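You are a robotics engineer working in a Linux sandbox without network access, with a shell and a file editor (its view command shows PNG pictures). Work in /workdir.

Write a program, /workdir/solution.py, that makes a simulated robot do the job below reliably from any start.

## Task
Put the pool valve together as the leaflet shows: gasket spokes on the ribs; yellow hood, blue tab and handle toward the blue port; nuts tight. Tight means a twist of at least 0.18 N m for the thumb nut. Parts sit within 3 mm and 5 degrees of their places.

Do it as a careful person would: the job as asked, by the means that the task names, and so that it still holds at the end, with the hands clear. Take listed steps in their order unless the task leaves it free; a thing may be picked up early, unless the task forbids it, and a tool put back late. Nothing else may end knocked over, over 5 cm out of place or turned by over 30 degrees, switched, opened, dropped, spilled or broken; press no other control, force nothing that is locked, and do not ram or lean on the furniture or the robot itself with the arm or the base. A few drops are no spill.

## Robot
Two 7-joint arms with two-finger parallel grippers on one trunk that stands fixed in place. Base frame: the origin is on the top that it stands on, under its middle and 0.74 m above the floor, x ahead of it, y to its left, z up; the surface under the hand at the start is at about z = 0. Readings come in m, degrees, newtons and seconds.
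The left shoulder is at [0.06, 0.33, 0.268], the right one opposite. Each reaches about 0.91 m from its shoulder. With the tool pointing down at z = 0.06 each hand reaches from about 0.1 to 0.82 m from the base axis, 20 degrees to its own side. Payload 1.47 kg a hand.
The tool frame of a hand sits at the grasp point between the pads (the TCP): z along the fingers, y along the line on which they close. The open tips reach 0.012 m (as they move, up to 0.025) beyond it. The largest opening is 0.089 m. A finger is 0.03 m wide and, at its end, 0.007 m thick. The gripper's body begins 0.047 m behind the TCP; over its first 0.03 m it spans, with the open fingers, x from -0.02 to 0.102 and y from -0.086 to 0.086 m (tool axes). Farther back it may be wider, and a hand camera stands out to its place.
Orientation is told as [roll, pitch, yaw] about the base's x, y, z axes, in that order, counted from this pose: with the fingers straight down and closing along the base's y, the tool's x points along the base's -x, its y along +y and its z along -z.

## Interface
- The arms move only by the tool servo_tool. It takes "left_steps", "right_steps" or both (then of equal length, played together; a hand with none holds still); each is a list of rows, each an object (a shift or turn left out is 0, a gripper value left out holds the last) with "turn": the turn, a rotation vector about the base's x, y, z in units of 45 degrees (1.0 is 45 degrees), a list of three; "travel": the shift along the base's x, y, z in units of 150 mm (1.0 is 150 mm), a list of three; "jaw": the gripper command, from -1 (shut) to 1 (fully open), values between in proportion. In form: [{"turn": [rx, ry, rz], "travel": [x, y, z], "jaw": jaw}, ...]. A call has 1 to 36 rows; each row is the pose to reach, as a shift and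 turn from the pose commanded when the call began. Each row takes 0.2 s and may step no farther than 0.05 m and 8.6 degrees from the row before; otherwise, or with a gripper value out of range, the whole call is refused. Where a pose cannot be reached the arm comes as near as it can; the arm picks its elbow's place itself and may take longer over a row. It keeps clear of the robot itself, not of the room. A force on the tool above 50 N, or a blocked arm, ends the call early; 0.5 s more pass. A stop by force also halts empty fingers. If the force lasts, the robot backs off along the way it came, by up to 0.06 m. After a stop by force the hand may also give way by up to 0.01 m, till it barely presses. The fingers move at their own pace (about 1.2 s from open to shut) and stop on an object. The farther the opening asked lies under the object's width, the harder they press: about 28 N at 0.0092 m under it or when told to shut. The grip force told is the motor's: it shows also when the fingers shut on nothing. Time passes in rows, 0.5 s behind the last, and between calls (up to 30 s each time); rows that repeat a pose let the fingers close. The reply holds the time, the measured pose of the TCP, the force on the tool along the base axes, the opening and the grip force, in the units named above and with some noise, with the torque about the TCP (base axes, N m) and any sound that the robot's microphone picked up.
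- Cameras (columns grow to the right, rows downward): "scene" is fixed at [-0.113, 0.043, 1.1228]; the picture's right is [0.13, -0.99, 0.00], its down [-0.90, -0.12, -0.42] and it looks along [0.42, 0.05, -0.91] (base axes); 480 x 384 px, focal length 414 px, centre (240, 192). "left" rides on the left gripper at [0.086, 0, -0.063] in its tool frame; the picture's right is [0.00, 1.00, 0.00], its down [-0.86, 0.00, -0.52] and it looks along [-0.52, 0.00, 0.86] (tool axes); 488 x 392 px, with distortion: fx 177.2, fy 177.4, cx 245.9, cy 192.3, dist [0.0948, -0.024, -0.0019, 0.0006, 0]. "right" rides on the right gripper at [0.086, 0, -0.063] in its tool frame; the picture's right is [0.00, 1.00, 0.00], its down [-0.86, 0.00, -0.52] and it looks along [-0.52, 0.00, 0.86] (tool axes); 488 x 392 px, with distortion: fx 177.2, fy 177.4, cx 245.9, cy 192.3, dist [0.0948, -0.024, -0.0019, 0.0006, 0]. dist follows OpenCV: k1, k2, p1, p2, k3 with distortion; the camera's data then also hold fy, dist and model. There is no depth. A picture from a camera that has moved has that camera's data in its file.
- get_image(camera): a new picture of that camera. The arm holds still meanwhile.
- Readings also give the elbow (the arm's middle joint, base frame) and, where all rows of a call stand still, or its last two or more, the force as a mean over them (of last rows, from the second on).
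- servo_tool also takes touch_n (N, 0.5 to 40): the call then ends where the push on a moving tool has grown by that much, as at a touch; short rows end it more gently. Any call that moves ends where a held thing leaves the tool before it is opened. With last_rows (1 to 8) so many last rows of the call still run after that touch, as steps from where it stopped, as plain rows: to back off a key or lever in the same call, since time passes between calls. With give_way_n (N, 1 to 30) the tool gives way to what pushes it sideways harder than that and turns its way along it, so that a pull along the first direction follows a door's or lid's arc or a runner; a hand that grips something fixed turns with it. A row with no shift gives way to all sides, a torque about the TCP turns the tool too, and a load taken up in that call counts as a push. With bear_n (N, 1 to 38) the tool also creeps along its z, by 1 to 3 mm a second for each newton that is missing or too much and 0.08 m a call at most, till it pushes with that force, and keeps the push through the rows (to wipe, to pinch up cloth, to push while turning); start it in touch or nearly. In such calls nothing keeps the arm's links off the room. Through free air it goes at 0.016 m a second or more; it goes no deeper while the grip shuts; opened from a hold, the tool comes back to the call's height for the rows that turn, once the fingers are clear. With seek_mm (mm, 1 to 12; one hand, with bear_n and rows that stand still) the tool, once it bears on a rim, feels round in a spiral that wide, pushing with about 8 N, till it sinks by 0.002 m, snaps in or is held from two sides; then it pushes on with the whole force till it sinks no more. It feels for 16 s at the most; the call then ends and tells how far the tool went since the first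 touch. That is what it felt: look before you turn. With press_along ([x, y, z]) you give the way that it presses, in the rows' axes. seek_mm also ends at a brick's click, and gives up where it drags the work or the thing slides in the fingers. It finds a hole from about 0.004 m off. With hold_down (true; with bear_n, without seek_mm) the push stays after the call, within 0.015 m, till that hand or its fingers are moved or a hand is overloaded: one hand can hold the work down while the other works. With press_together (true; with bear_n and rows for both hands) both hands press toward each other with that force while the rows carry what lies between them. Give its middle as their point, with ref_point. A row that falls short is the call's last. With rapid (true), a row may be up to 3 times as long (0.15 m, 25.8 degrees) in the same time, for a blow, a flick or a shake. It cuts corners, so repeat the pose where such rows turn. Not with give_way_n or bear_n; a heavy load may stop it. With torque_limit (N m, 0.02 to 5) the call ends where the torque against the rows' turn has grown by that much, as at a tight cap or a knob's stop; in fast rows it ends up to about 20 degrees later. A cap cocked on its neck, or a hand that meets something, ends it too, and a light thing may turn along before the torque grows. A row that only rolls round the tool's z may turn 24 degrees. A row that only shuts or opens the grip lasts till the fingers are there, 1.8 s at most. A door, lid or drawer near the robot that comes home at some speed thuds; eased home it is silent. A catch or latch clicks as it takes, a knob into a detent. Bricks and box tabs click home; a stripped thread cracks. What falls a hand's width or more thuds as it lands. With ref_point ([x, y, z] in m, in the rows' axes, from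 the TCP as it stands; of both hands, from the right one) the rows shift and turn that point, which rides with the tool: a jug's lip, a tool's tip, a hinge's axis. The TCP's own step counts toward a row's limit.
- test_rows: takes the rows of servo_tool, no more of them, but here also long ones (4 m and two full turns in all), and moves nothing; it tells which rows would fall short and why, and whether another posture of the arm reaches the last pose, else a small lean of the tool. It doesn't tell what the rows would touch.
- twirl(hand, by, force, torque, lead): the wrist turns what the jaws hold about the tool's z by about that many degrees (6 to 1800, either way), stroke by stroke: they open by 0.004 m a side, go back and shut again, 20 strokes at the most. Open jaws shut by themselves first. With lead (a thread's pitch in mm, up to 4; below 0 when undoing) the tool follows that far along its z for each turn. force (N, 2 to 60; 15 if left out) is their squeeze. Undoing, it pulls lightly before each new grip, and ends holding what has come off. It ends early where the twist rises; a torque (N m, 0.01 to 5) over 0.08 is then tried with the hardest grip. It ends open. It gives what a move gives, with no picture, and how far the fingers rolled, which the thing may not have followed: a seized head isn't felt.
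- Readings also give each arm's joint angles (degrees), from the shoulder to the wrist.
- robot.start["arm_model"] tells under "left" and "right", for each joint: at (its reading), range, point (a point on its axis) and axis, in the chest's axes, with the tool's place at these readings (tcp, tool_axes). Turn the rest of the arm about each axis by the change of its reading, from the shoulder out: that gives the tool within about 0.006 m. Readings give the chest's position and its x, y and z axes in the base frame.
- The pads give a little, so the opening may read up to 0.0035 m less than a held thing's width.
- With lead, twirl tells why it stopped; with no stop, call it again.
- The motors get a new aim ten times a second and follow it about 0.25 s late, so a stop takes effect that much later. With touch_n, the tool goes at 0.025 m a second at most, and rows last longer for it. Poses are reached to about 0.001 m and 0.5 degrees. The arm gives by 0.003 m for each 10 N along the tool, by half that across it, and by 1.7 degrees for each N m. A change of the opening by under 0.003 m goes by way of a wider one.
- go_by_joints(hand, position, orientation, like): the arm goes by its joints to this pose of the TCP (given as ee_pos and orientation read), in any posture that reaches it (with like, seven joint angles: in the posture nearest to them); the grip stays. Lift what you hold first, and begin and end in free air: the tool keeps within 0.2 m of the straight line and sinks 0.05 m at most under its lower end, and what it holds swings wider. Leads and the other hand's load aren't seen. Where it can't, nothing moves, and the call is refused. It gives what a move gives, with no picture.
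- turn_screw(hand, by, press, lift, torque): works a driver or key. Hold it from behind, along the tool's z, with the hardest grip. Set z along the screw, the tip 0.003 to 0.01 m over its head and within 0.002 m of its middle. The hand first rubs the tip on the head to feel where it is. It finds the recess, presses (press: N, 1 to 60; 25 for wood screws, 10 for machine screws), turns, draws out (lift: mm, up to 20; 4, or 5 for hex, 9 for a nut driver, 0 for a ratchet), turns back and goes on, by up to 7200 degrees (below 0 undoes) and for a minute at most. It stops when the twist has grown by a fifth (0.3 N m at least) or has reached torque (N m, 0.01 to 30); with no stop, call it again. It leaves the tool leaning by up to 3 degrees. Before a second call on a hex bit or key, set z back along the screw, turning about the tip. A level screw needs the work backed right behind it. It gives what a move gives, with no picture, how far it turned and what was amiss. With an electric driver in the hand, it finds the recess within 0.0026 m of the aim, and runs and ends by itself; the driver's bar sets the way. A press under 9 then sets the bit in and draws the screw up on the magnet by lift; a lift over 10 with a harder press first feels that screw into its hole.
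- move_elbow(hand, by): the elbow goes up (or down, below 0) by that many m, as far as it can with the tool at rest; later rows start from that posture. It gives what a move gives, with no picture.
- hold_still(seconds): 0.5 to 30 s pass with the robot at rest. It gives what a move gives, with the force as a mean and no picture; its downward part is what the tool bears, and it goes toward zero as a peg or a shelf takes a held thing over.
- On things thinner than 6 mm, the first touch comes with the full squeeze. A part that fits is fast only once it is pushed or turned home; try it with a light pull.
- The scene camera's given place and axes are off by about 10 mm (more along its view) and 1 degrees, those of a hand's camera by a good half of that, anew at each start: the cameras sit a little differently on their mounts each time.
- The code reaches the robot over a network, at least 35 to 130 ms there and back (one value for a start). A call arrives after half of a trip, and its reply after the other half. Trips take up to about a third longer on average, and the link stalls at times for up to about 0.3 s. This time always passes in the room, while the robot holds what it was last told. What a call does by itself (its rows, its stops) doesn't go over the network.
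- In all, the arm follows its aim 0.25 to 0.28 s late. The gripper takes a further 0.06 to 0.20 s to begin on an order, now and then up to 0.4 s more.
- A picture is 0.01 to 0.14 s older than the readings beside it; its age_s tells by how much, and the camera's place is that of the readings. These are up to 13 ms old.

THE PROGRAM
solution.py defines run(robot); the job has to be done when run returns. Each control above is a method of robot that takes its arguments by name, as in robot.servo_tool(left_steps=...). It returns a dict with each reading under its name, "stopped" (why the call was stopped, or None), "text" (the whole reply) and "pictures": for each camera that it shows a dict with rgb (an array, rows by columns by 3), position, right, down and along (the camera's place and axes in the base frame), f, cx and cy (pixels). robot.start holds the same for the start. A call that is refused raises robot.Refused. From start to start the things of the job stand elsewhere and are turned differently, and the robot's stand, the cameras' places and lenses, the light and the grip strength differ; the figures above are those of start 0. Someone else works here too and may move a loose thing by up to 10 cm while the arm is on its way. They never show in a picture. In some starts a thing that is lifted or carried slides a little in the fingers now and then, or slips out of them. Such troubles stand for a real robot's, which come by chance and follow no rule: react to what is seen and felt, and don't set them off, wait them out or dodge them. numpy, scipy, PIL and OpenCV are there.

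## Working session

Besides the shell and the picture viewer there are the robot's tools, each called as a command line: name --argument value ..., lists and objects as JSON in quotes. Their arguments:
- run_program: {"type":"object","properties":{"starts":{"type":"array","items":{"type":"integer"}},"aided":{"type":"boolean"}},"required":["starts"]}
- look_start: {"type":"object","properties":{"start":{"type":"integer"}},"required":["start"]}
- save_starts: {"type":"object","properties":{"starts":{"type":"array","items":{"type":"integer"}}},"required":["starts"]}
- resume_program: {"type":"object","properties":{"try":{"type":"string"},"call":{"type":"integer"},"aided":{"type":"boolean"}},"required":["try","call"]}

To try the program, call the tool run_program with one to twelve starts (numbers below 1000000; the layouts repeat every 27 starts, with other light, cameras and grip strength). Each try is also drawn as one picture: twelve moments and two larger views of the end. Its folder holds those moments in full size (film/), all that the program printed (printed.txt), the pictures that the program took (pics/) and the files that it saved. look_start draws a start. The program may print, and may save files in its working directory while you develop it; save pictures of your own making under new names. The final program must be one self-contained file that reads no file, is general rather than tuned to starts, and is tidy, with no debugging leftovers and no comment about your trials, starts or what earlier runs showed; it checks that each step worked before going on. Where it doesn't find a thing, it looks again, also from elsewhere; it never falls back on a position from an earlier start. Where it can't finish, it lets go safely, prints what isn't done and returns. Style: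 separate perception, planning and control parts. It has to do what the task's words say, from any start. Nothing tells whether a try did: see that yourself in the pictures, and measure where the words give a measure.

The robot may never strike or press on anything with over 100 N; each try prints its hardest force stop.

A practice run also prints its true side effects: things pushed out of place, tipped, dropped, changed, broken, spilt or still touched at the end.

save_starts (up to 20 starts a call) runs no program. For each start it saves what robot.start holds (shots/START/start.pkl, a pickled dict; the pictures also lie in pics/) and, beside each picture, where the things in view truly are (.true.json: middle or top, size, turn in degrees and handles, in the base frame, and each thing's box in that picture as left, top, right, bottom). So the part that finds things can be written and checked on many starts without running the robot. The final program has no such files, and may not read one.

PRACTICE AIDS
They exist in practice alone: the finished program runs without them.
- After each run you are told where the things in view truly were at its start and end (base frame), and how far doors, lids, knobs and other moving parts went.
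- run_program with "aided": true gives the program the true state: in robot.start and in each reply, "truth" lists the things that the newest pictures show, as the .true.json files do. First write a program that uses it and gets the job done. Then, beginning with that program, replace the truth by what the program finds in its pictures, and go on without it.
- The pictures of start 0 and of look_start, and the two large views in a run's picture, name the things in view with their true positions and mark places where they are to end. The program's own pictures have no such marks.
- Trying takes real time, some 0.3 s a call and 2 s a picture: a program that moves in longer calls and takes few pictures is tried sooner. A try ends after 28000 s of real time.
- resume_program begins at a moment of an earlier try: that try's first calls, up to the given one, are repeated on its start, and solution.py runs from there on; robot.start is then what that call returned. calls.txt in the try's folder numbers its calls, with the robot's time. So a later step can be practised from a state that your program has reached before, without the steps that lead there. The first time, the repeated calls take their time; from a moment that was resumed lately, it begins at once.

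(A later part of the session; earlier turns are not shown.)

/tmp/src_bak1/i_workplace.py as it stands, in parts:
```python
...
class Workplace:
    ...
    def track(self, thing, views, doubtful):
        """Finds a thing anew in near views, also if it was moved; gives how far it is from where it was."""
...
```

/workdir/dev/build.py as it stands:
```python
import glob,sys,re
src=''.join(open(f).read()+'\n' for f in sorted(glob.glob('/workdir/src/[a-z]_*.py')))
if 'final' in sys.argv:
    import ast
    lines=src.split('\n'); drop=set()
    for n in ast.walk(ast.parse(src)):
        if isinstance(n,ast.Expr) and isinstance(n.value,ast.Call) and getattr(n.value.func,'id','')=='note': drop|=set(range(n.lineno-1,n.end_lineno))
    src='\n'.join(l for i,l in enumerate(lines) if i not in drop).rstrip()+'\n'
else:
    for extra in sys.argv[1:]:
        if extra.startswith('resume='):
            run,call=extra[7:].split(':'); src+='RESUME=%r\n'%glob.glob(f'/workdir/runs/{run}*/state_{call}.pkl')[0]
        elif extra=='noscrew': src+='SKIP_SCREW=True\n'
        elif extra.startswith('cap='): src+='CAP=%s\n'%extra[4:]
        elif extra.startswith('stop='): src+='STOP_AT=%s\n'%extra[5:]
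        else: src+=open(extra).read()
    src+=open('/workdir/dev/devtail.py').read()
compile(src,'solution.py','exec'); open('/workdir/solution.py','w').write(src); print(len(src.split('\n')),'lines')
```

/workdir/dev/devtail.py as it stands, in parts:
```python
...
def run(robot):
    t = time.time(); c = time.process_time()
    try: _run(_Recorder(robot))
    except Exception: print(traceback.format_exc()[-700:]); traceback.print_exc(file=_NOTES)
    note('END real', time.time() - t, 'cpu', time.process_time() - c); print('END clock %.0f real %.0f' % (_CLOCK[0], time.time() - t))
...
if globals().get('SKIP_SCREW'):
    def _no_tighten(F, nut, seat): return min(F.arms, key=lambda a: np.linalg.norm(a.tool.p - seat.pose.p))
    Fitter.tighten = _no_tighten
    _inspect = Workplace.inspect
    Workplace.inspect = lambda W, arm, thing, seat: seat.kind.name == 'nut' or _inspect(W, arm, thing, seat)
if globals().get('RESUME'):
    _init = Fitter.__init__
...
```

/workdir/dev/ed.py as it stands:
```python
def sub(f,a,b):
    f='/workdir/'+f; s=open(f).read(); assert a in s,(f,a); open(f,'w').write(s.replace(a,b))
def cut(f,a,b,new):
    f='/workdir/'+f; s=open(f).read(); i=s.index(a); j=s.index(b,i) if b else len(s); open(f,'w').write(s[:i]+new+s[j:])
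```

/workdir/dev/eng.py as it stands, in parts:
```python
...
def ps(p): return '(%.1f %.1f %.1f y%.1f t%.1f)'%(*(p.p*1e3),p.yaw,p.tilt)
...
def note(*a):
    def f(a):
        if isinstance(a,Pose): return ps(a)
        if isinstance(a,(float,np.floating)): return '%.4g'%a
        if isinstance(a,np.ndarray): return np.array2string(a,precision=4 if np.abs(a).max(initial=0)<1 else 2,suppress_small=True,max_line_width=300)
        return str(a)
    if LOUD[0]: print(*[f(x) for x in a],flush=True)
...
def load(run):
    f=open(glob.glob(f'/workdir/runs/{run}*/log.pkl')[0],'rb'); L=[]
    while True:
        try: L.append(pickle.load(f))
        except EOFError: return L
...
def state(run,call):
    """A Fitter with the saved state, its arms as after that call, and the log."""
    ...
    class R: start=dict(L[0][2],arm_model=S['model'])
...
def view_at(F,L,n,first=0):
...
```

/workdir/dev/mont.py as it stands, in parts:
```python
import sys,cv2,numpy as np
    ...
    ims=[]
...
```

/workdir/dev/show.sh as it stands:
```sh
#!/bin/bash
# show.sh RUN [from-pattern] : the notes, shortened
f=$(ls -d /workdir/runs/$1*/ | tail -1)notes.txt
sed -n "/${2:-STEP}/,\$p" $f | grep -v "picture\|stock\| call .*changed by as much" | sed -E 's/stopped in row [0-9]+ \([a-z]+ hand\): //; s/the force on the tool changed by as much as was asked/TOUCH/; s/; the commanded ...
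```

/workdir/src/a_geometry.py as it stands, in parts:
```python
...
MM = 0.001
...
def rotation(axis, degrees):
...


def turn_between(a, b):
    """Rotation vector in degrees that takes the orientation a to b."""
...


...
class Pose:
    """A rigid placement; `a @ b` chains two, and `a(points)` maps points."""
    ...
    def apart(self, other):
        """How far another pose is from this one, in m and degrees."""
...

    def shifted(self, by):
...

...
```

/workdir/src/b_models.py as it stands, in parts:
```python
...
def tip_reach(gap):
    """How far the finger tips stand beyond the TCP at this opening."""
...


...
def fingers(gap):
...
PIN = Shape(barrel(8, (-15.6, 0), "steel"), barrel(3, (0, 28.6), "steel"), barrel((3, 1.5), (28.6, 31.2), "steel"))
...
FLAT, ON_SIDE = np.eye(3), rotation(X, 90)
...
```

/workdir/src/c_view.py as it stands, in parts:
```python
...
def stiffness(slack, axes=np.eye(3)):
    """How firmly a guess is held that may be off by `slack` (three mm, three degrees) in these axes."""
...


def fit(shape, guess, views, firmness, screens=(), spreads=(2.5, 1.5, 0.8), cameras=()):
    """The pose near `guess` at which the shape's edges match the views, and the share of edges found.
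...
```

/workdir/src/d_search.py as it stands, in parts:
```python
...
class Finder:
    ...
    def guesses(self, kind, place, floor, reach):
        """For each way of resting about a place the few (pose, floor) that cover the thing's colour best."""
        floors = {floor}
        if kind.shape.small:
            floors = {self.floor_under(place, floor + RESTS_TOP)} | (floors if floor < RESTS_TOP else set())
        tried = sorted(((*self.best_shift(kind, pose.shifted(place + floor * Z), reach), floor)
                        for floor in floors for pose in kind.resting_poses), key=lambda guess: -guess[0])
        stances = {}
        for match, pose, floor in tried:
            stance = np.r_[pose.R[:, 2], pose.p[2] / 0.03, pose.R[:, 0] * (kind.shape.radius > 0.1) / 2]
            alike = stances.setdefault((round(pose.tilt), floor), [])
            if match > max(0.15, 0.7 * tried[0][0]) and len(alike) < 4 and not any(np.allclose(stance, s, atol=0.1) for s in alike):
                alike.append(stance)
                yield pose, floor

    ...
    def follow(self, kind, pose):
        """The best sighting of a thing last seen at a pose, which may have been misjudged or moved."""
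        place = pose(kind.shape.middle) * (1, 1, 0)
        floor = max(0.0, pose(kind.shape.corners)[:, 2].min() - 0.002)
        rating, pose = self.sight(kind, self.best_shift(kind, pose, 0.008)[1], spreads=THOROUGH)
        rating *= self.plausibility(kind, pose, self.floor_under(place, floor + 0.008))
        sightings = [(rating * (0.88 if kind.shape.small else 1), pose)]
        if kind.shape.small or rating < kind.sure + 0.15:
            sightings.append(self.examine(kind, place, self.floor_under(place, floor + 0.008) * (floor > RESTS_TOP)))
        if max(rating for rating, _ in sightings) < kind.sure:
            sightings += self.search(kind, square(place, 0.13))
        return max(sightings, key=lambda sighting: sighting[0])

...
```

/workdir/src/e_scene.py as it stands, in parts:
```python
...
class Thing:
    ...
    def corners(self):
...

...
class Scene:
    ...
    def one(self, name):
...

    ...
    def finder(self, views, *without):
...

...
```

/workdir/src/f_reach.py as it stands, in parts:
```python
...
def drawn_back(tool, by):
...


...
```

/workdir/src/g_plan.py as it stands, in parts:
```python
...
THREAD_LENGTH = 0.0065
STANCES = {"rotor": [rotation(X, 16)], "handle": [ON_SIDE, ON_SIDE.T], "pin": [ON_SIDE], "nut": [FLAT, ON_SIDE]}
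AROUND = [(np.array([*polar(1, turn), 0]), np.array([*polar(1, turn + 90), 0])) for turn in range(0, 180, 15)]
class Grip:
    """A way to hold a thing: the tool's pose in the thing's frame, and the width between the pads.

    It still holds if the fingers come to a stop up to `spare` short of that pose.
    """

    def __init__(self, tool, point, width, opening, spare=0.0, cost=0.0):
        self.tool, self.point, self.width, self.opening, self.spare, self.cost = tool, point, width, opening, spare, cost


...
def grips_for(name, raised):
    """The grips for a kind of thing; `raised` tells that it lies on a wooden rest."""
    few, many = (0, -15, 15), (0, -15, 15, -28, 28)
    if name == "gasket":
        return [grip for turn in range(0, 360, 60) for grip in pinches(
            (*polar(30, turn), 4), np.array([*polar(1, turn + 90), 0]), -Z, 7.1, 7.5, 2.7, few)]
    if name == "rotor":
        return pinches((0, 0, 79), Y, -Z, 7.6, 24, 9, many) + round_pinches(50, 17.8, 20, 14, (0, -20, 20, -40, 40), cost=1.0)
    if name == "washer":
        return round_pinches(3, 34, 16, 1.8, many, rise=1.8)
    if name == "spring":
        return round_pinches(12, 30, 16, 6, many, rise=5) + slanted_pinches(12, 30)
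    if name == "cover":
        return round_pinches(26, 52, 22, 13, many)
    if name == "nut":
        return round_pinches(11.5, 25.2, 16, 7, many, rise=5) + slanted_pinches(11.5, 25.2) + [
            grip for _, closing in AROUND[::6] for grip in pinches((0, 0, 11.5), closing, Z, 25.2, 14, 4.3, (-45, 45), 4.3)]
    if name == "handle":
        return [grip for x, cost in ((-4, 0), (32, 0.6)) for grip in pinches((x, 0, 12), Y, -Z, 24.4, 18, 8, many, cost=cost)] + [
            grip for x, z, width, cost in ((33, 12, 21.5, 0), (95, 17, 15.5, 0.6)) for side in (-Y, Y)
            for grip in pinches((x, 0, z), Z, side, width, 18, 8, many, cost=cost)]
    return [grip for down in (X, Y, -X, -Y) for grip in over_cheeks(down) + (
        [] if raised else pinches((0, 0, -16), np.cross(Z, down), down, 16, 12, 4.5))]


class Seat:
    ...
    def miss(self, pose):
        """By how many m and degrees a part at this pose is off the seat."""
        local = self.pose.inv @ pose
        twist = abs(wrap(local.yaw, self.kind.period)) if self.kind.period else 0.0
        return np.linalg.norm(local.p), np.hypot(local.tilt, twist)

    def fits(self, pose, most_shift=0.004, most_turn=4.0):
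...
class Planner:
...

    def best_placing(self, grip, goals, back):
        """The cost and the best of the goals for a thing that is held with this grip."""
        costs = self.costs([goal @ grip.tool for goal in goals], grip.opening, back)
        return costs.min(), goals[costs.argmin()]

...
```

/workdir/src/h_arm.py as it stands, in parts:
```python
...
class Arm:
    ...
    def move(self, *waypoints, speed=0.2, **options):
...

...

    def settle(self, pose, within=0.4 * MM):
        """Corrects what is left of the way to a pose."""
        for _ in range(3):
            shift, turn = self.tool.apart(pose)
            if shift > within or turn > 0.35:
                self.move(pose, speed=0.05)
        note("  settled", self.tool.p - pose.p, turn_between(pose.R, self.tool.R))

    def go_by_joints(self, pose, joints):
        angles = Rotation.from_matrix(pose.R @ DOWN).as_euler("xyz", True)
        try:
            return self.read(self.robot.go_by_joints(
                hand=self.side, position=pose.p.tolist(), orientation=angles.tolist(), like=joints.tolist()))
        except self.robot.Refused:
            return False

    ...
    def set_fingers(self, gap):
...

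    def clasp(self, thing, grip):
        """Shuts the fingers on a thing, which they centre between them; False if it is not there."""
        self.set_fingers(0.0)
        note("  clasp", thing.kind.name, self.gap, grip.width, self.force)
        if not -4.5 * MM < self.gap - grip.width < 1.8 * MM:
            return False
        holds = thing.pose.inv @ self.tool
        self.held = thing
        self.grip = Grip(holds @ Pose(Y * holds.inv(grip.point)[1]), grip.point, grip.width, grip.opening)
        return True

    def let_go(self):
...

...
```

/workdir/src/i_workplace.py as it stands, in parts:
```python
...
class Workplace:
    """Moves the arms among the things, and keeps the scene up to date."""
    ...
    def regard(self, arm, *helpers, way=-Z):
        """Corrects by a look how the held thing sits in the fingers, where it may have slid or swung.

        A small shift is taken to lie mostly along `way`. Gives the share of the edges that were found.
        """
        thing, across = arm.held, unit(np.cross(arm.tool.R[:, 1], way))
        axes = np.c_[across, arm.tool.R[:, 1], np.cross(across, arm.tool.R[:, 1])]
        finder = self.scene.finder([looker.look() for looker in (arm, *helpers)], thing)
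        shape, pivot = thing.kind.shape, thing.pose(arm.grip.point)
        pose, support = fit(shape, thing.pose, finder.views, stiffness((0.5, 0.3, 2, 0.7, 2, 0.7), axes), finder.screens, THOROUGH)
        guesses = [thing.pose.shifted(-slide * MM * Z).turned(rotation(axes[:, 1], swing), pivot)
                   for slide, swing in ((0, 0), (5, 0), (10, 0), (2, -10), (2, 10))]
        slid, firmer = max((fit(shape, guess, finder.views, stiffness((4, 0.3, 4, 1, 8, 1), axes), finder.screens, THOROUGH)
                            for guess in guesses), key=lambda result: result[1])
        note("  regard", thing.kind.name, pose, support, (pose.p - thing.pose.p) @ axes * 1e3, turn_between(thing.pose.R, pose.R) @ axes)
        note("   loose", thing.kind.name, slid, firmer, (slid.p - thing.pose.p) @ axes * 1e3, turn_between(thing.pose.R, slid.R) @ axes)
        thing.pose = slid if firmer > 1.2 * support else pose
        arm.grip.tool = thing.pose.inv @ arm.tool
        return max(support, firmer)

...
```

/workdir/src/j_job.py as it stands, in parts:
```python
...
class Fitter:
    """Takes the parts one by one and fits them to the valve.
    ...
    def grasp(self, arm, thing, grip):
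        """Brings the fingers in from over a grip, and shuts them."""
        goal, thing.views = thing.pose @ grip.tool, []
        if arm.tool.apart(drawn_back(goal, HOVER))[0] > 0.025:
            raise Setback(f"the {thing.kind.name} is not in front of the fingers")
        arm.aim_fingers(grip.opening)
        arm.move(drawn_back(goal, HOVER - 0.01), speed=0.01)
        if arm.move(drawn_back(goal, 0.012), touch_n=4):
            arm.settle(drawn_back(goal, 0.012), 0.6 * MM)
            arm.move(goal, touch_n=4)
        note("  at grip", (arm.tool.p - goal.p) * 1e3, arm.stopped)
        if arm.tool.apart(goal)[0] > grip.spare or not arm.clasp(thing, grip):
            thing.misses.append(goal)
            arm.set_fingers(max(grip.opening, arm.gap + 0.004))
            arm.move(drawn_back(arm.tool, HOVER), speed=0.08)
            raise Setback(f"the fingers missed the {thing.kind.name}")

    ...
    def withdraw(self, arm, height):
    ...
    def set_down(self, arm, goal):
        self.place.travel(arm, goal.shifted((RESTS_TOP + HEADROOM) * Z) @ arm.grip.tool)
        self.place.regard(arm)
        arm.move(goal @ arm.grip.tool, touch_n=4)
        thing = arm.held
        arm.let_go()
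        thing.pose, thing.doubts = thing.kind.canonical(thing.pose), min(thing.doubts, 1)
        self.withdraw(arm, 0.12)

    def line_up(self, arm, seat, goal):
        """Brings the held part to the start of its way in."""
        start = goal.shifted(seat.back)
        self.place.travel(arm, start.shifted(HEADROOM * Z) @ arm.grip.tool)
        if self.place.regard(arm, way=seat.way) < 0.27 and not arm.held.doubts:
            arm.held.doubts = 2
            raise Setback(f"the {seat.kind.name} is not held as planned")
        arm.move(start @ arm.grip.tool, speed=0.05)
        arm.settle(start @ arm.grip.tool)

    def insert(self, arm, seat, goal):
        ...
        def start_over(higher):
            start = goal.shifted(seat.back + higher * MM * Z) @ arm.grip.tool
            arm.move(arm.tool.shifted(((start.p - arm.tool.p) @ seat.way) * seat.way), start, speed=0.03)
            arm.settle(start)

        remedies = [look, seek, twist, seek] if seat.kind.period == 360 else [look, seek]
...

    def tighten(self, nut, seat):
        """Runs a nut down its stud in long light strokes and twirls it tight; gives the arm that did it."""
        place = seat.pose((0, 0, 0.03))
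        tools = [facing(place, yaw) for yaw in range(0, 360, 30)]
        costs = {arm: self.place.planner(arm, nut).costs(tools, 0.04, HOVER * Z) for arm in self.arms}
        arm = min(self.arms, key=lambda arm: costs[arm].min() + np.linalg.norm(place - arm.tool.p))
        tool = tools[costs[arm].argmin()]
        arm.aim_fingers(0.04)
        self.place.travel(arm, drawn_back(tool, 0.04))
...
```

```bash
cd /workdir && W=220 dev/show.sh 019_start6 "STEP 0" "settled" | awk '/STEP 1/{exit} {print}'; W=200 dev/show.sh 019_start6 "STEP 2" "travel" | awk '/STEP 3/{exit} {print}';  W=200 dev/show.sh 019_start3 "STEP 8" "travel" | awk '/STEP 9/{exit} {print}'
```

```text
 68.5 STEP 0 gasket after call 45 
 68.5 choose gasket (315.5 309.8 12.5 y33.1 t1.7) to_seat 1.471 right (317.0 280.6 39.5 y93.1 t178.3) | err [-0.5 1.9 1.5] true y35 t7
 89.8 travel left (185.2 546.4 300.0 y60.0 t175.0) [0.0006 0.4786] [-30. -55. -19. 146. -17. 83. 20.] [-60. -51. -0. 146. -0. 80. 0.] 
 94.4 travel right (316.4 282.9 119.5 y13.1 t178.3) [0.0018 0.7411] [50. 50. 29. 65. -24. 72. 65.] [68. 46. -0. 65. -1. 71. 55.] 
 98.5 travel right (316.5 282.6 109.5 y93.1 t178.3) [0.0019 0.355 ] [44. 54. 42. 66. -35. 73. -10.] [68. 47. -0. 67. -1. 67. -25.] 
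 99.6 track gasket 0.9192 (316.1 307.7 11.3 y35.4 t6.9) 2 | err [0.1 0.2 0.2] true y35 t7
 108.1 at grip [0.9487 -0.4212 -0.8927] 
 109.4 clasp gasket 0.0068 0.0071 [0.01 -0.12 0.12] 
 112.9 travel right (179.9 149.7 84.2 y90.3 t179.7) [0.0039 0.4356] [24. 28. 55. 120. -31. 47. 8.] [76. 16. -0. 122. -0. 42. -14.] 
 114.0 regard gasket (180.3 182.1 55.1 y30.6 t0.1) 0.5328 [-0.0263 -0.3289 0.4362] [-0.1527 -0.0851 -0.5721] | err [0.3 0.1 0.1] true y30 t0
 114.0 loose gasket (180.3 182.1 55.1 y30.6 t0.1) 0.5339 [-0.0242 -0.3265 0.4359] [-0.1536 -0.0857 -0.5799] | err [0.3 0.1 0.1] true y30 t0
 120.2 choose gasket (179.4 182.1 2.5 y30.1 t0.2) to_seat 1.072 right (179.6 152.2 28.6 y90.1 t179.8) | err [-0.5 0.1 -52.5] true y30 t0
 123.3 travel right (179.8 152.3 108.6 y10.1 t179.8) [0.0012 0.306 ] [35. 19. 43. 120. -17. 48. 78.] [76. 14. 0. 120. 0. 46. 66.] 
 127.5 travel right (179.8 152.3 98.6 y90.1 t179.8) [0.0008 0.252 ] [24. 26. 55. 119. -28. 49. 6.] [76. 13. 0. 120. 0. 47. -14.] 
 128.7 track gasket 0.9703 (179.4 181.7 -0.0 y30.1 t0.1) 2 | err [-0.6 -0.3 -0. ] true y30 t0
 137.0 at grip [-0.6944 0.2154 -0.7304] 
 138.2 clasp gasket 0.0068 0.0071 [0.11 -0.05 0.36] 
 140.7 travel right (180.0 150.2 84.1 y89.9 t179.9) [0.0013 0.1937] [25. 28. 54. 120. -30. 48. 7.] [76. 16. -0. 122. -0. 42. -14.] 
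 141.8 regard gasket (179.5 181.5 57.9 y30.3 t0.4) 0.506 [0.3577 -0.177 0.374 ] [-0.0162 -0.2382 -0.2417] | err [-0.5 0.5 -0.1] true y30 t0
 141.8 loose gasket (179.5 181.5 57.9 y30.3 t0.4) 0.5074 [0.3612 -0.1772 0.376 ] [-0.0188 -0.245 -0.2414] | err [-0.5 0.5 -0.1] true y30 t0
 148.0 choose gasket (181.4 181.6 0.4 y30.3 t0.1) to_seat 1.07 right (181.6 151.6 26.5 y90.3 t179.9) | err [1.4 0.6 -57.6] true y30 t0
 151.4 travel right (181.4 151.5 106.5 y10.3 t179.9) [0.002 0.1601] [35. 19. 43. 120. -18. 47. 79.] [76. 12. -0. 120. -0. 48. 66.] 
 155.7 travel right (181.4 151.5 96.5 y90.3 t179.9) [0.0023 0.2843] [23. 26. 56. 120. -29. 48. 6.] [76. 13. -0. 120. -0. 47. -14.] 
 156.8 track gasket 0.9749 (181.6 181.4 -0.1 y30.3 t0.1) 2 | err [-0.4 0.4 -0.1] true y30 t0
 165.4 at grip [-0.5435 -0.4784 -0.026 ] 
 166.8 clasp gasket 0.0071 0.0071 [0.15 0.11 0.28] 
 171.3 travel right (313.5 84.5 145.2 y30.5 t179.7) [0.0024 0.2582] [10. 14. 51. 120. -13. 52. 37.] [59. 7. 0. 119. 0. 54. 28.] 
 172.4 regard gasket (342.0 99.7 119.4 y-29.2 t0.3) 0.534 [0.1857 -0.3261 0.2782] [-0.0857 -0.2095 -0.5445] | err [0.1 0.7 -0.6] true y-29 t0
 172.4 loose gasket (342.0 99.7 119.4 y-29.2 t0.3) 0.5341 [0.1872 -0.325 0.279 ] [-0.0848 -0.2093 -0.5545] | err [0.1 0.7 -0.6] true y-29 t0
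 176.1 insert [-0.04 -0.01 44.37] [-0.0346 -0.2958 0.0529] [-0.4 -0.5 0.6] 
 176.1 insert [-0.04 -0.01 44.37] [-0.0346 -0.2958 0.0529] [-0.4 -0.5 0.6] 
 178.6 insert [-1.12 -0.26 -0.03] [-0.0349 -0.2958 -0.0471] [2.1 0.9 3.3] 
 184.9 INSPECT gasket 0.9721 (338.7 99.5 50.2 y-29.4 t0.3) [1.33 0.44] 1 | err [-0.3 -0.5 0.2] true y-30 t0
 227.0 STEP 2 washer after call 143 
 227.0 choose washer (501.9 317.8 1.2 y-0.0 t0.5) to_seat 1.219 left (501.8 317.7 27.0 y-30.0 t179.5) | err [-1.1 -0.2 1.2] true y-159 t0
 235.5 track washer 0.8085 (503.0 318.0 -0.1 y2.8 t0.7) 2 | err [0.1 0. -0.1] true y-159 t0
 240.9 settled [0. 0.0004 0. ] [0.1324 0.1841 0.1988] 
 242.1 at grip [0.2749 -0.045 -0.0646] 
 243.5 clasp washer 0.0335 0.034 [0.08 -0.12 0.42] 
 248.7 regard washer (343.5 104.1 183.8 y-14.9 t1.6) 0.474 [-0.53 -0.11 1.14] [-0.48 -1.33 -0.01] | err [-0.5 1.1 -1.2] true y-174 t1
 248.7 loose washer (342.6 104.9 182.8 y-14.9 t2.6) 0.4852 [-1.72 -0.05 2.17] [-0.72 -2.4 0.03] | err [-1.3 1.9 -2.2] true y-174 t1
 252.9 settled [-0.0003 -0.0009 0.0006] [0.2171 0.2142 -0.0444] 
 252.9 insert [-0.42 -0.83 77.61] [0.2171 0.2142 -0.0444] [-0.2 1. 0.8] 
 252.9 insert [-0.42 -0.83 77.61] [0.2171 0.2142 -0.0444] [-0.2 1. 0.8] 
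 254.4 insert [-0.12 0.07 63.21] [0.2171 0.2142 -0.0444] [-0.3 0.4 0.6] TOUCH 
 255.4 regard washer (339.9 100.0 143.4 y-14.8 t0.7) 0.526 [0.0399 -0.0345 0.0554] [0.0928 -0.3841 0.0013] | err [-0.1 1. -1.6] true y-174 t1
 255.4 loose washer (339.9 100.0 143.4 y-14.8 t0.7) 0.5249 [0.0364 -0.0344 0.0579] [0.1003 -0.3818 0.0013] | err [-0.1 1. -1.6] true y-174 t1
 255.4 insert [-0.07 0.07 63.16] [0.5527 0.4227 -0.0421] [-0.08 0.11 0.03] 
 255.4 insert [-0.07 0.07 63.16] [0.5527 0.4227 -0.0421] [-0.08 0.11 0.03] 
 257.6 insert [-0.07 0.27 42.26] [0.5527 0.4227 -0.0421] [-0.3 0.8 0.2] TOUCH 
 268.1 call 167 servo_tool it sank and bears again, or is held from two sides [] 
 268.1 insert [-0.44 2. -3.74] [0.2029 -0.0744 0.161 ] [-0.59 0.47 5.37] it sank and bears again, or is held from two sides 
 268.1 insert [-0.44 2. -3.74] [0.2029 -0.0744 0.161 ] [-0.59 0.47 5.37] it sank and bears again, or is held from two sides 
 273.7 INSPECT washer 0.9543 (340.2 101.1 79.5 y-14.7 t1.9) [1.66 1.92] 1 | err [0.2 -0. 1.5] true y-175 t0
 385.8 STEP 8 nut after call 256 
 385.8 choose nut (554.6 -569.2 0.1 y0.0 t0.7) to_seat 0.9364 right (554.9 -569.4 29.6 y-30.0 t179.3) | err [0.7 0.8 -0.4] true y-164 t0
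 395.5 track nut 0.8113 (554.4 -569.9 -0.7 y-6.2 t0.8) 2 | err [0.3 0. -1.2] true y-164 t0
 402.8 settled [0.0005 0.001 -0.0005] [0.0019 -0.0318 0.097 ] 
 403.9 at grip [-0.1573 -0.3253 0.7187] 
 405.2 clasp nut 0.0262 0.0252 [-0.07 -0.32 0.17] 
 412.3 regard nut (286.9 -152.8 139.5 y74.9 t0.6) 0.5716 [1.29 -0.18 -1.07] [-0.3619 -0.3004 -0.0034] | err [1. 1.3 1. ] true y-89 t1
 412.3 loose nut (288.0 -151.6 140.6 y74.9 t0.7) 0.6152 [2.93 -0.22 -2.23] [-0.4296 0.9189 0.0437] | err [1.9 2.3 2.1] true y-89 t1
 416.9 settled [-0.0012 -0.0008 -0.0005] [-0.0654 0.1 -0.2343] 
 416.9 insert [-1.22 -0.87 12.97] [-0.0654 0.1 -0.2343] [0. -0.2 -0.8] 
 416.9 insert [-1.22 -0.87 12.97] [-0.0654 0.1 -0.2343] [0. -0.2 -0.8] 
 418.2 insert [-0.95 -1.23 6.57] [0.0052 0.1708 -0.234 ] [0.3 0.5 -0.6] TOUCH 
 419.2 regard nut (286.9 -153.8 106.7 y74.9 t0.6) 0.5612 [0.7898 0.0298 -0.6029] [-0.0708 0.6897 -0.0003] | err [0.9 1.1 1.2] true y-89 t1
 419.2 loose nut (287.6 -153.1 107.4 y74.9 t1.2) 0.5773 [1.72 -0.02 -1.29] [-0.02 1.36 0. ] | err [1.4 1.7 1.9] true y-89 t1
 419.2 insert [-0.27 -0.7 7.17] [0.4439 -0.366 -0.239 ] [-0.02 0.55 -0.09] 
 419.2 insert [-0.27 -0.7 7.17] [0.4439 -0.366 -0.239 ] [-0.02 0.55 -0.09] 
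 420.6 insert [0.23 0.21 6.09] [0.6565 -0.5777 -0.2389] [0.5 1.3 -1.2] TOUCH 
 425.2 call 282 servo_tool it sank and bears again, or is held from two sides [] 
 425.2 insert [0.55 1.15 0.38] [0.1598 -0.7912 -0.5378] [-1.62 1.92 6.21] it sank and bears again, or is held from two sides 
 425.2 insert [0.55 1.15 0.38] [0.1598 -0.7912 -0.5378] [-1.62 1.92 6.21] it sank and bears again, or is held from two sides 
```

```bash
cd /workdir/dev && cat > t24.py <<'EOF'
from eng import *
E=[];P=[]
for run in ('019_start1','019_start3','019_start6'):
    L=load(run); last={}; prev={}
    for n,kw,r in L:
        if isinstance(r,str) or 'left_ee_pos' not in r: continue
        for s in ('left','right'):
            p=np.array(r[s+'_ee_pos'])*1e3; rows=kw.get(s+'_steps')
            if rows and not r['stopped'] and 'bear_n' not in kw:
                cmd=np.array(rows[-1]['travel'])*150; e=p-last[s]-cmd
                if np.abs(e).max()<5:
                    E.append(np.r_[np.linalg.norm(cmd),len(rows),e,'touch_n' in kw])
                    if s in prev and np.linalg.norm(cmd)<3 and np.linalg.norm(cmd)>0: P.append(np.r_[prev[s],e])
                    prev[s]=e
            elif n!='get_image' and (kw.get('hand')==s or rows): prev.pop(s,None)
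            last[s]=p
E=np.array(E);P=np.array(P)
for lo,hi in ((-1,1e-6),(1e-6,1),(1,3),(3,15),(15,50),(50,150),(150,999)):
    for t in (0,1):
        m=(E[:,0]>lo)&(E[:,0]<=hi)&(E[:,5]==t)
        if m.any(): print(lo,hi,t,m.sum(),'mean',E[m,2:5].mean(0),'sd',E[m,2:5].std(0))
print(len(P),[round(np.corrcoef(P[:,i],P[:,i+3])[0,1],2) for i in range(3)])
EOF
python3 t24.py
```

```text
-1 1e-06 0 118 mean [-0.03  0.   -0.04] sd [0.33 0.27 0.34]
1e-06 1 0 78 mean [ 0.02  0.15 -0.08] sd [0.52 0.52 0.5 ]
1 3 0 119 mean [ 0.13 -0.03  0.08] sd [0.64 0.57 0.6 ]
3 15 0 87 mean [ 0.12 -0.01 -0.28] sd [0.91 0.94 0.85]
3 15 1 39 mean [-0.29  0.03 -0.04] sd [0.64 0.62 0.65]
15 50 0 84 mean [-0.08 -0.11  0.01] sd [1.09 1.02 1.18]
15 50 1 50 mean [-0.36 -0.23 -0.04] sd [0.81 0.76 0.99]
50 150 0 76 mean [ 0.09 -0.12  0.33] sd [1.03 1.02 1.01]
50 150 1 7 mean [-0.34  0.66  0.89] sd [0.82 0.93 0.69]
150 999 0 102 mean [0.01 0.07 0.02] sd [1.47 1.52 1.32]
193 [np.float64(-0.28), np.float64(-0.21), np.float64(-0.42)]
```

```bash
cd /workdir/dev && cat > t25.py <<'EOF'
from eng import *
D=[];Q=[]
for run in ('019_start1','019_start3','019_start6'):
    L=[x for x in load(run) if not isinstance(x[2],str) and 'left_ee_pos' in x[2]]
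    for a,b,c in zip(L,L[1:],L[2:]):
        for s in ('left','right'):
            rows=b[1].get(s+'_steps')
            if rows and not b[2]['stopped'] and 'bear_n' not in b[1]:
                P=[np.array(x[2][s+'_ee_pos'])*1e3 for x in (a,b,c)]; cmd=np.array(rows[-1]['travel'])*150
                if np.linalg.norm(cmd)>3:
                    if c[0]=='hold_still': D.append(np.r_[P[1]-P[0]-cmd,P[2]-P[1]])
                    r2=c[1].get(s+'_steps')
                    if r2 and np.linalg.norm(r2[-1]['travel'])<1e-6 and r2[-1]['jaw']>-0.99: Q.append(np.r_[P[1]-P[0]-cmd,P[2]-P[1]])
for A in (np.array(D),np.array(Q)):
    print(len(A),A.std(0),[round(np.corrcoef(A[:,i],A[:,i+3])[0,1],2) for i in range(3)],(A[:,:3]+A[:,3:]).std(0))
EOF
python3 t25.py
```

```text
159 [1.31 1.3  1.21 0.28 0.31 0.32] [np.float64(-0.28), np.float64(-0.14), np.float64(-0.29)] [1.26 1.3  1.16]
42 [0.7  0.93 1.04 0.33 0.26 0.38] [np.float64(-0.04), np.float64(0.07), np.float64(-0.36)] [0.77 0.98 0.97]
```

```bash
cd /workdir && cat > /tmp/e8.py <<'EOF'
import sys; sys.path.append('/workdir/dev')
from ed import *
sub('src/d_search.py','pose.R[:, 0] * (kind.shape.radius > 0.1) / 2]','pose.R[:, 0] * (kind.period == 360 and not kind.mark) / 5]')
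sub('src/d_search.py','if kind.shape.small or rating < kind.sure + 0.15:','if kind.shape.small or kind.name == "handle" or rating < kind.sure + 0.15:')
sub('src/g_plan.py','"handle": [ON_SIDE, ON_SIDE.T]','"handle": [ON_SIDE, ON_SIDE.T, rotation(Y, -22)]')
sub('src/g_plan.py','Y, -Z, 24.4, 18, 8, many','Y, -Z, 25.2, 17, 8, many')
sub('src/g_plan.py','((33, 12, 21.5, 0), (95, 17, 15.5, 0.6))','((33, 12, 22.8, 0), (95, 17, 17.2, 0.6))')
sub('src/g_plan.py','''        return np.linalg.norm(local.p), np.hypot(local.tilt, twist)
''','''        if self.kind.shape.small:
            return np.linalg.norm(local.p * (0.6, 0.6, 1.2)), 0.6 * local.tilt
        return np.linalg.norm(local.p), np.hypot(local.tilt, twist)
''')
sub('src/g_plan.py','''"""By how many m and degrees a part at this pose is off the seat."""''','''"""By how many m and degrees a part at this pose is off the seat; a small part's play counts less."""''')
sub('src/g_plan.py','''    def best_placing(self, grip, goals, back):
        """The cost and the best of the goals for a thing that is held with this grip."""
        costs = self.costs([goal @ grip.tool for goal in goals], grip.opening, back)
''','''    def best_placing(self, grip, goals, back):
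        """The cost and the best of the goals for a thing that is held with this grip."""
        costs = self.costs([goal @ grip.tool for goal in goals], grip.opening, back, grip.clearance)
''')
sub('src/g_plan.py','''    It still holds if the fingers come to a stop up to `spare` short of that pose.
    """

    def __init__(self, tool, point, width, opening, spare=0.0, cost=0.0):
        self.tool, self.point, self.width, self.opening, self.spare, self.cost = tool, point, width, opening, spare, cost
''','''    It still holds if the fingers come to a stop up to `spare` short of that pose. A grip that is
    only planned asks for more `clearance` round the hand than one that has been taken.
    """

    def __init__(self, tool, point, width, opening, spare=0.0, cost=0.0, clearance=0.8 * MM):
        self.tool, self.point, self.width, self.opening = tool, point, width, opening
        self.spare, self.cost, self.clearance = spare, cost, clearance
''')
sub('src/h_arm.py','grip.point, grip.width, grip.opening)','grip.point, grip.width, grip.opening, clearance=-MM)')
cut('src/h_arm.py','    def settle(self','    def go_by_joints','''    def settle(self, pose, way=Z):
        """Corrects what is left of the way to a pose; an error along `way` counts less."""
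        for _ in range(4):
            off = pose.p - self.tool.p
            if np.linalg.norm(off - 0.5 * (off @ way) * way) > 0.7 * MM or self.tool.apart(pose)[1] > 0.5:
                self.move(pose, speed=0.05)
        note("  settled", self.tool.p - pose.p, turn_between(pose.R, self.tool.R))

''')
sub('src/j_job.py','arm.settle(drawn_back(goal, 0.012), 0.6 * MM)','arm.settle(drawn_back(goal, 0.012))')
sub('src/j_job.py','arm.settle(start @ arm.grip.tool)','arm.settle(start @ arm.grip.tool, seat.way)')
sub('src/j_job.py','''            arm.settle(start)
''','''            arm.settle(start, seat.way)
''')
sub('src/j_job.py','''            arm.let_go()
            self.withdraw(arm, 0.17 if''','''            if seat.kind.name == "spring":
                arm.settle(leg.goal.shifted(MM * Z) @ arm.grip.tool)
            arm.let_go()
            if seat.kind.name == "pin":
                self.push_home(arm, seat)
            self.withdraw(arm, 0.17 if''')
sub('src/j_job.py','''    def tighten(self''','''    def push_home(self, arm, seat):
        """Pushes the pin up to its head with the side of the shut fingers."""
        pad, level = 0.0148, np.sign(arm.tool.R[:, 0] @ seat.way) * seat.way
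        flush = Pose(seat.pose((0, 0, PIN.corners[:, 2].min() - pad)) + (tip_reach(0) - 0.005) * Z, np.c_[level, np.cross(-Z, level), -Z])
        arm.move(arm.tool.shifted(-0.025 * seat.way), speed=0.05)
        arm.move(flush.shifted(-0.012 * seat.way), speed=0.05)
        arm.set_fingers(0.0)
        arm.move(flush.shifted(0.003 * seat.way), touch_n=4)
        note("  pushed", (arm.tool.p - flush.p) * 1e3, arm.force, arm.gap, arm.stopped)
        arm.move(arm.tool.shifted(-0.008 * seat.way), speed=0.05)

    def tighten(self''')
sub('src/i_workplace.py','''        note("  regard", thing.kind.name, pose,''','''        note("  before", thing.kind.name, thing.pose, fit(shape, thing.pose, finder.views, stiffness((0.01,) * 6), finder.screens, (0.8,))[1])
        note("  regard", thing.kind.name, pose,''')
EOF
python3 /tmp/e8.py && cat > dev/t26.py <<'EOF'
from eng import *
F,L=state('019_start2',334); sc=F.scene; th=sc.one('handle')
pics=[i for i,x in enumerate(L) if x[0]=='get_image' and i>334][:2]
V=[view_at(F,L,i) for i in pics]; t0=time.time()
print(sc.track(th,*V),ps(th.pose),time.time()-t0)
EOF
cd dev; python3 t26.py
```

```text
  track handle 0.8825 (433.4 -38.3 32.0 y-113.7 t0.6) 2
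0.8825173977938418 (433.4 -38.3 32.0 y-113.7 t0.6) 0.787663459777832
```

```bash
cd /workdir && cat > /tmp/e9.py <<'EOF'
import sys; sys.path.append('/workdir/dev')
from ed import *
sub('src/j_job.py','''        arm.move(arm.tool.shifted(-0.025 * seat.way), speed=0.05)
''','''        arm.set_fingers(0.032)
        arm.move(arm.tool.shifted(-0.025 * seat.way), speed=0.05)
''')
sub('dev/devtail.py','''    def _no_tighten(F, nut, seat): return min(F.arms, key=lambda a: np.linalg.norm(a.tool.p - seat.pose.p))
    Fitter.tighten = _no_tighten
    _inspect = Workplace.inspect
    Workplace.inspect = lambda W, arm, thing, seat: seat.kind.name == 'nut' or _inspect(W, arm, thing, seat)
''','''    _tighten = Fitter.tighten
    def _no_tighten(F, nut, seat):
        seat.skip = F.seats.index(seat) != 5 + int(abs(F.robot.start['left_ee_pos'][0]) * 1e4 + 0.5) % 4
        return min(F.arms, key=lambda a: np.linalg.norm(a.tool.p - seat.pose.p)) if seat.skip else _tighten(F, nut, seat)
    Fitter.tighten = _no_tighten
    _inspect = Workplace.inspect
    Workplace.inspect = lambda W, arm, thing, seat: getattr(seat, 'skip', False) or _inspect(W, arm, thing, seat)
''')
sub('dev/devtail.py','''print(traceback.format_exc()[-700:]);''','''print(traceback.format_exc()[-120:]);''')
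EOF
python3 /tmp/e9.py && python3 dev/build.py noscrew cap=240
```

```text
2103 lines
```

run_program --starts '[4,5,10,11,15,17]' --aided true

```text
start 4: the program ran to its end; ended at 6 s after 3 calls; force stops 0; side effects: none; picture: runs/020_start4/film.png
truly, at the start (base frame, m): spoked gasket middle [0.524, 0.625, 0.004], turned -18.0 degrees; valve rotor middle [0.392, 0.405, 0.053], turned 172.0 degrees; thrust washer middle [0.399, 0.53, 0.003], turned -70.0 degrees; valve spring middle [0.091, 0.43, 0.012], turned -18.0 degrees; valve cover middle [0.185, -0.007, 0.021], turned -63.0 degrees; valve handle middle [0.472, 0.215, 0.013], turned 108.0 degrees; handle pin middle [0.37, -0.038, 0.018], turned -120.0 degrees; thumb nut middle [0.29, -0.267, 0.009], turned -41.0 degrees; thumb nut middle [0.144, -0.192, 0.009], turned 107.0 degrees; thumb nut middle [0.32, -0.188, 0.009], turned 40.0 degrees; thumb nut middle [0.248, -0.168, 0.009], turned 127.0 degrees; gasket rest middle [0.29, 0.46, 0.006], turned -90.0 degrees; handle rest middle [0.43, 0.076, 0.017], turned -90.0 degrees; pin holder middle [0.37, -0.038, 0.009], turned -120.0 degrees; rotor rest middle [0.29, 0.61, 0.011], turned -90.0 degrees; leaflet middle [0.606, 0.254, 0.133], turned -84.0 degrees
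truly, at the end (base frame, m): spoked gasket middle [0.524, 0.625, 0.004], turned -18.0 degrees; valve rotor middle [0.392, 0.405, 0.053], turned 172.0 degrees; thrust washer middle [0.399, 0.53, 0.003], turned -70.0 degrees; valve spring middle [0.091, 0.43, 0.012], turned -18.0 degrees; valve cover middle [0.185, -0.007, 0.021], turned -63.0 degrees; valve handle middle [0.472, 0.215, 0.013], turned 108.0 degrees; handle pin middle [0.37, -0.038, 0.018], turned -120.0 degrees; thumb nut middle [0.29, -0.267, 0.009], turned -41.0 degrees; thumb nut middle [0.144, -0.192, 0.009], turned 107.0 degrees; thumb nut middle [0.32, -0.188, 0.009], turned 40.0 degrees; thumb nut middle [0.248, -0.168, 0.009], turned 127.0 degrees; pin holder middle [0.37, -0.038, 0.009], turned -120.0 degrees; handle rest middle [0.43, 0.076, 0.017], turned -90.0 degrees; gasket rest middle [0.29, 0.46, 0.006], turned -90.0 degrees; rotor rest middle [0.29, 0.61, 0.011], turned -90.0 degrees; leaflet middle [0.606, 0.254, 0.133], turned -84.0 degrees
Stopped: the right arm has no clear way. Not fitted: any part.
END clock 6 real 7

start 5: the program ran to its end; ended at 454 s after 297 calls; force stops 0; side effects: none; picture: runs/020_start5/film.png
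truly, at the start (base frame, m): spoked gasket middle [0.388, 0.387, 0.007], turned -84.0 degrees; valve rotor middle [0.154, 0.617, 0.054], turned 177.0 degrees; thrust washer middle [0.332, 0.399, 0.003], turned 76.0 degrees; valve spring middle [0.429, 0.548, 0.012], turned 90.0 degrees; valve cover middle [0.22, -0.018, 0.021], turned -85.0 degrees; valve handle middle [0.387, 0.128, 0.013], turned 141.0 degrees; handle pin middle [0.452, -0.113, 0.018], turned -104.0 degrees; thumb nut middle [0.074, -0.228, 0.009], turned -8.0 degrees; thumb nut middle [0.223, -0.338, 0.009], turned 129.0 degrees; thumb nut middle [0.461, -0.176, 0.009], turned 97.0 degrees; thumb nut middle [0.06, -0.131, 0.009], turned -70.0 degrees; leaflet middle [0.578, 0.192, 0.133], turned -91.0 degrees; handle rest middle [0.38, 0.026, 0.017], turned -90.0 degrees; pin holder middle [0.452, -0.113, 0.009], turned -104.0 degrees; gasket rest middle [0.24, 0.41, 0.006], turned -90.0 degrees
truly, at the end (base frame, m): valve rotor middle [0.24, 0.2, 0.097], turned -90.0 degrees; valve cover middle [0.24, 0.191, 0.106], turned -90.0 degrees; valve handle middle [0.387, 0.128, 0.013], turned 141.0 degrees; handle pin middle [0.452, -0.113, 0.018], turned -104.0 degrees; thumb nut middle [0.074, -0.228, 0.009], turned -8.0 degrees; thumb nut middle [0.223, -0.338, 0.009], turned 129.0 degrees; thumb nut middle [0.461, -0.176, 0.009], turned 97.0 degrees; thumb nut middle [0.293, 0.147, 0.108], turned -112.0 degrees; handle rest middle [0.38, 0.026, 0.017], turned -90.0 degrees; pin holder middle [0.452, -0.113, 0.009], turned -104.0 degrees
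Setback: there is no way to take the pin as it seems to lie.
Setback: the left arm did not get to its pose.
Setback: the left arm did not get to its pose.
Setback: the left arm did not get to its pose.
Setback: the left arm did not get to its pose.
Setback: the left arm did not get to its pose.
Setback: the left arm did not get to its pose.
Setback: the left arm did not get to its pose.
Setback: the left arm did not get to its pose.
Setback: the left arm did not get to its pose.
Setback: the left arm did not get to its pose.
Setback: the left arm did not get to its pose.
Setback: the left arm did not get to its pose.
Setback: the left arm did not get to its pose.
Setback: the left arm did not get to its pose.
Setback: the left arm did not get to its pose.
Stopped: too many setbacks with the nut. Not fitted: nut, nut, nut, handle, pin.
END clock 454 real 683

start 10: the program ran to its end; ended at 12 s after 7 calls; force stops 0; side effects: none; picture: runs/020_start10/film.png
truly, at the start (base frame, m): spoked gasket middle [0.428, 0.125, 0.004], turned -171.0 degrees; valve rotor middle [0.091, 0.195, 0.052], turned -105.0 degrees; thrust washer middle [0.48, 0.278, 0.003], turned -77.0 degrees; valve spring middle [0.185, 0.047, 0.012], turned -61.0 degrees; valve cover middle [0.253, -0.258, 0.021], turned 79.0 degrees; valve handle middle [0.453, -0.301, 0.013], turned 175.0 degrees; handle pin middle [0.421, -0.383, 0.018], turned -94.0 degrees; thumb nut middle [0.496, -0.377, 0.009], turned 47.0 degrees; thumb nut middle [0.337, -0.45, 0.009], turned -56.0 degrees; thumb nut middle [0.204, -0.471, 0.009], turned -152.0 degrees; thumb nut middle [0.434, -0.489, 0.009], turned -100.0 degrees; leaflet middle [0.639, -0.037, 0.133], turned -92.0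 degrees; gasket rest middle [0.29, 0.16, 0.006], turned -90.0 degrees; handle rest middle [0.43, -0.224, 0.017], turned -90.0 degrees
truly, at the end (base frame, m): spoked gasket middle [0.428, 0.125, 0.004], turned -171.0 degrees; valve rotor middle [0.091, 0.195, 0.052], turned -105.0 degrees; thrust washer middle [0.48, 0.278, 0.003], turned -77.0 degrees; valve spring middle [0.185, 0.047, 0.012], turned -61.0 degrees; valve cover middle [0.253, -0.258, 0.021], turned 79.0 degrees; valve handle middle [0.453, -0.301, 0.013], turned 175.0 degrees; handle pin middle [0.421, -0.383, 0.018], turned -94.0 degrees; thumb nut middle [0.496, -0.377, 0.009], turned 47.0 degrees; thumb nut middle [0.337, -0.45, 0.009], turned -56.0 degrees; thumb nut middle [0.204, -0.471, 0.009], turned -152.0 degrees; thumb nut middle [0.434, -0.489, 0.009], turned -100.0 degrees; rotor rest middle [0.164, 0.214, 0.011], turned -73.0 degrees; gasket rest middle [0.29, 0.16, 0.006], turned -90.0 degrees
Stopped: the right arm has no clear way. Not fitted: any part.
END clock 12 real 14

start 11: the program ran to its end; ended at 6 s after 3 calls; force stops 0; side effects: none; picture: runs/020_start11/film.png
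truly, at the start (base frame, m): spoked gasket middle [0.395, -0.008, 0.01], turned -5.0 degrees; valve rotor middle [0.231, 0.211, 0.052], turned -49.0 degrees; thrust washer middle [0.427, -0.164, 0.003], turned 11.0 degrees; valve spring middle [0.182, -0.068, 0.012], turned 92.0 degrees; valve cover middle [0.074, -0.488, 0.021], turned 176.0 degrees; valve handle middle [0.45, -0.256, 0.022], turned -148.0 degrees; handle pin middle [0.392, -0.525, 0.018], turned -81.0 degrees; thumb nut middle [0.19, -0.362, 0.009], turned -84.0 degrees; thumb nut middle [0.107, -0.627, 0.009], turned 57.0 degrees; thumb nut middle [0.485, -0.39, 0.009], turned 161.0 degrees; thumb nut middle [0.299, -0.453, 0.009], turned 40.0 degrees; handle rest middle [0.43, -0.424, 0.017], turned -90.0 degrees; gasket rest middle [0.29, -0.04, 0.006], turned -90.0 degrees; pin holder middle [0.392, -0.525, 0.009], turned -81.0 degrees; rotor rest middle [0.165, 0.137, 0.011], turned -114.0 degrees
truly, at the end (base frame, m): spoked gasket middle [0.395, -0.008, 0.01], turned -5.0 degrees; valve rotor middle [0.231, 0.211, 0.052], turned -49.0 degrees; thrust washer middle [0.427, -0.164, 0.003], turned 11.0 degrees; valve spring middle [0.182, -0.068, 0.012], turned 92.0 degrees; valve cover middle [0.074, -0.488, 0.021], turned 176.0 degrees; valve handle middle [0.45, -0.256, 0.022], turned -148.0 degrees; handle pin middle [0.392, -0.525, 0.018], turned -81.0 degrees; thumb nut middle [0.19, -0.362, 0.009], turned -84.0 degrees; thumb nut middle [0.107, -0.627, 0.009], turned 57.0 degrees; thumb nut middle [0.485, -0.39, 0.009], turned 161.0 degrees; thumb nut middle [0.299, -0.453, 0.009], turned 40.0 degrees; gasket rest middle [0.29, -0.04, 0.006], turned -90.0 degrees; handle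 rest middle [0.43, -0.424, 0.017], turned -90.0 degrees; rotor rest middle [0.165, 0.137, 0.011], turned -114.0 degrees; pin holder middle [0.392, -0.525, 0.009], turned -81.0 degrees
Stopped: the left arm has no clear way. Not fitted: any part.
END clock 6 real 6

start 15: the program ran to its end; ended at 657 s after 379 calls; force stops 0; side effects: none; picture: runs/020_start15/film.png
truly, at the start (base frame, m): spoked gasket middle [0.484, 0.267, 0.008], turned -38.0 degrees; valve rotor middle [0.235, 0.575, 0.052], turned -90.0 degrees; thrust washer middle [0.437, 0.255, 0.003], turned 42.0 degrees; valve spring middle [0.477, 0.471, 0.012], turned 47.0 degrees; valve cover middle [0.335, -0.135, 0.021], turned 90.0 degrees; valve handle middle [0.573, -0.214, 0.013], turned -111.0 degrees; handle pin middle [0.394, -0.297, 0.018], turned -109.0 degrees; thumb nut middle [0.441, -0.01, 0.009], turned 174.0 degrees; thumb nut middle [0.403, -0.389, 0.009], turned -66.0 degrees; thumb nut middle [0.166, -0.329, 0.009], turned -104.0 degrees; thumb nut middle [0.2, -0.012, 0.009], turned 89.0 degrees; pin holder middle [0.394, -0.297, 0.009], turned -109.0 degrees; handle rest middle [0.48, -0.074, 0.017], turned -90.0 degrees; leaflet middle [0.685, 0.09, 0.133], turned -91.0 degrees; gasket rest middle [0.34, 0.31, 0.006], turned -90.0 degrees
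truly, at the end (base frame, m): valve rotor middle [0.341, 0.1, 0.097], turned -90.0 degrees; valve cover middle [0.34, 0.091, 0.106], turned -91.0 degrees; valve handle middle [0.341, 0.055, 0.123], turned -90.0 degrees; handle pin middle [0.336, 0.101, 0.138], turned -85.0 degrees; thumb nut middle [0.393, 0.047, 0.108], turned 172.0 degrees; thumb nut middle [0.255, -0.099, 0.012], turned 79.0 degrees; thumb nut middle [0.393, 0.153, 0.108], turned -141.0 degrees; thumb nut middle [0.287, 0.153, 0.101], turned 58.0 degrees; rotor rest middle [0.34, 0.46, 0.011], turned -90.0 degrees; gasket rest middle [0.34, 0.31, 0.006], turned -90.0 degrees; handle rest middle [0.48, -0.074, 0.017], turned -90.0 degrees; leaflet middle [0.685, 0.09, 0.133], turned -91.0 degrees
Setback: the pin slipped out of the fingers.
The valve is assembled.
END clock 656 real 1054

start 17: the program ran to its end; ended at 430 s after 254 calls; force stops 0; side effects: none; picture: runs/020_start17/film.png
truly, at the start (base frame, m): spoked gasket middle [0.489, 0.346, 0.004], turned 0.0 degrees; valve rotor middle [0.261, 0.579, 0.052], turned -146.0 degrees; thrust washer middle [0.473, 0.513, 0.003], turned 67.0 degrees; valve spring middle [0.49, 0.19, 0.012], turned -68.0 degrees; valve cover middle [0.288, -0.043, 0.021], turned 74.0 degrees; valve handle middle [0.559, 0.049, 0.013], turned 93.0 degrees; handle pin middle [0.556, -0.15, 0.018], turned -69.0 degrees; thumb nut middle [0.217, 0.189, 0.009], turned -170.0 degrees; thumb nut middle [0.158, -0.252, 0.009], turned 103.0 degrees; thumb nut middle [0.484, 0.105, 0.009], turned 68.0 degrees; thumb nut middle [0.567, -0.069, 0.009], turned 167.0 degrees; leaflet middle [0.682, 0.189, 0.133], turned -89.0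 degrees; gasket rest middle [0.34, 0.41, 0.006], turned -90.0 degrees; handle rest middle [0.48, 0.026, 0.017], turned -90.0 degrees; pin holder middle [0.556, -0.15, 0.009], turned -69.0 degrees
truly, at the end (base frame, m): spoked gasket middle [0.34, 0.201, 0.054], turned -30.0 degrees; valve rotor middle [0.34, 0.2, 0.097], turned -90.0 degrees; thrust washer middle [0.34, 0.2, 0.081], turned 7.0 degrees; valve spring middle [0.341, 0.201, 0.096], turned -40.0 degrees; valve cover middle [0.341, 0.192, 0.106], turned -90.0 degrees; valve handle middle [0.559, 0.049, 0.013], turned 93.0 degrees; handle pin middle [0.556, -0.15, 0.018], turned -69.0 degrees; thumb nut middle [0.217, 0.189, 0.009], turned -170.0 degrees; thumb nut middle [0.158, -0.252, 0.009], turned 103.0 degrees; thumb nut middle [0.393, 0.147, 0.101], turned 57.0 degrees; thumb nut middle [0.567, -0.069, 0.009], turned 167.0 degrees; rotor rest middle [0.36, 0.6, 0.011], turned -68.0 degrees; gasket rest middle [0.34, 0.41, 0.006], turned -90.0 degrees; handle rest middle [0.48, 0.026, 0.017], turned -90.0 degrees
Setback: the right arm did not get to its pose.
Setback: the right arm did not get to its pose.
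Setback: the right arm did not get to its pose.
Setback: the right arm did not get to its pose.
Setback: the right arm did not get to its pose.
Setback: the right arm did not get to its pose.
Setback: the right arm did not get to its pose.
Setback: the right arm did not get to its pose.
Setback: the right arm did not get to its pose.
Setback: the right arm did not get to its pose.
Setback: the right arm did not get to its pose.
Setback: the right arm did not get to its pose.
Setback: the right arm did not get to its pose.
Setback: the right arm did not get to its pose.
Setback: the right arm did not get to its pose.
Stopped: too many setbacks with the nut. Not fitted: nut, nut, nut, handle, pin.
END clock 430 real 616
```

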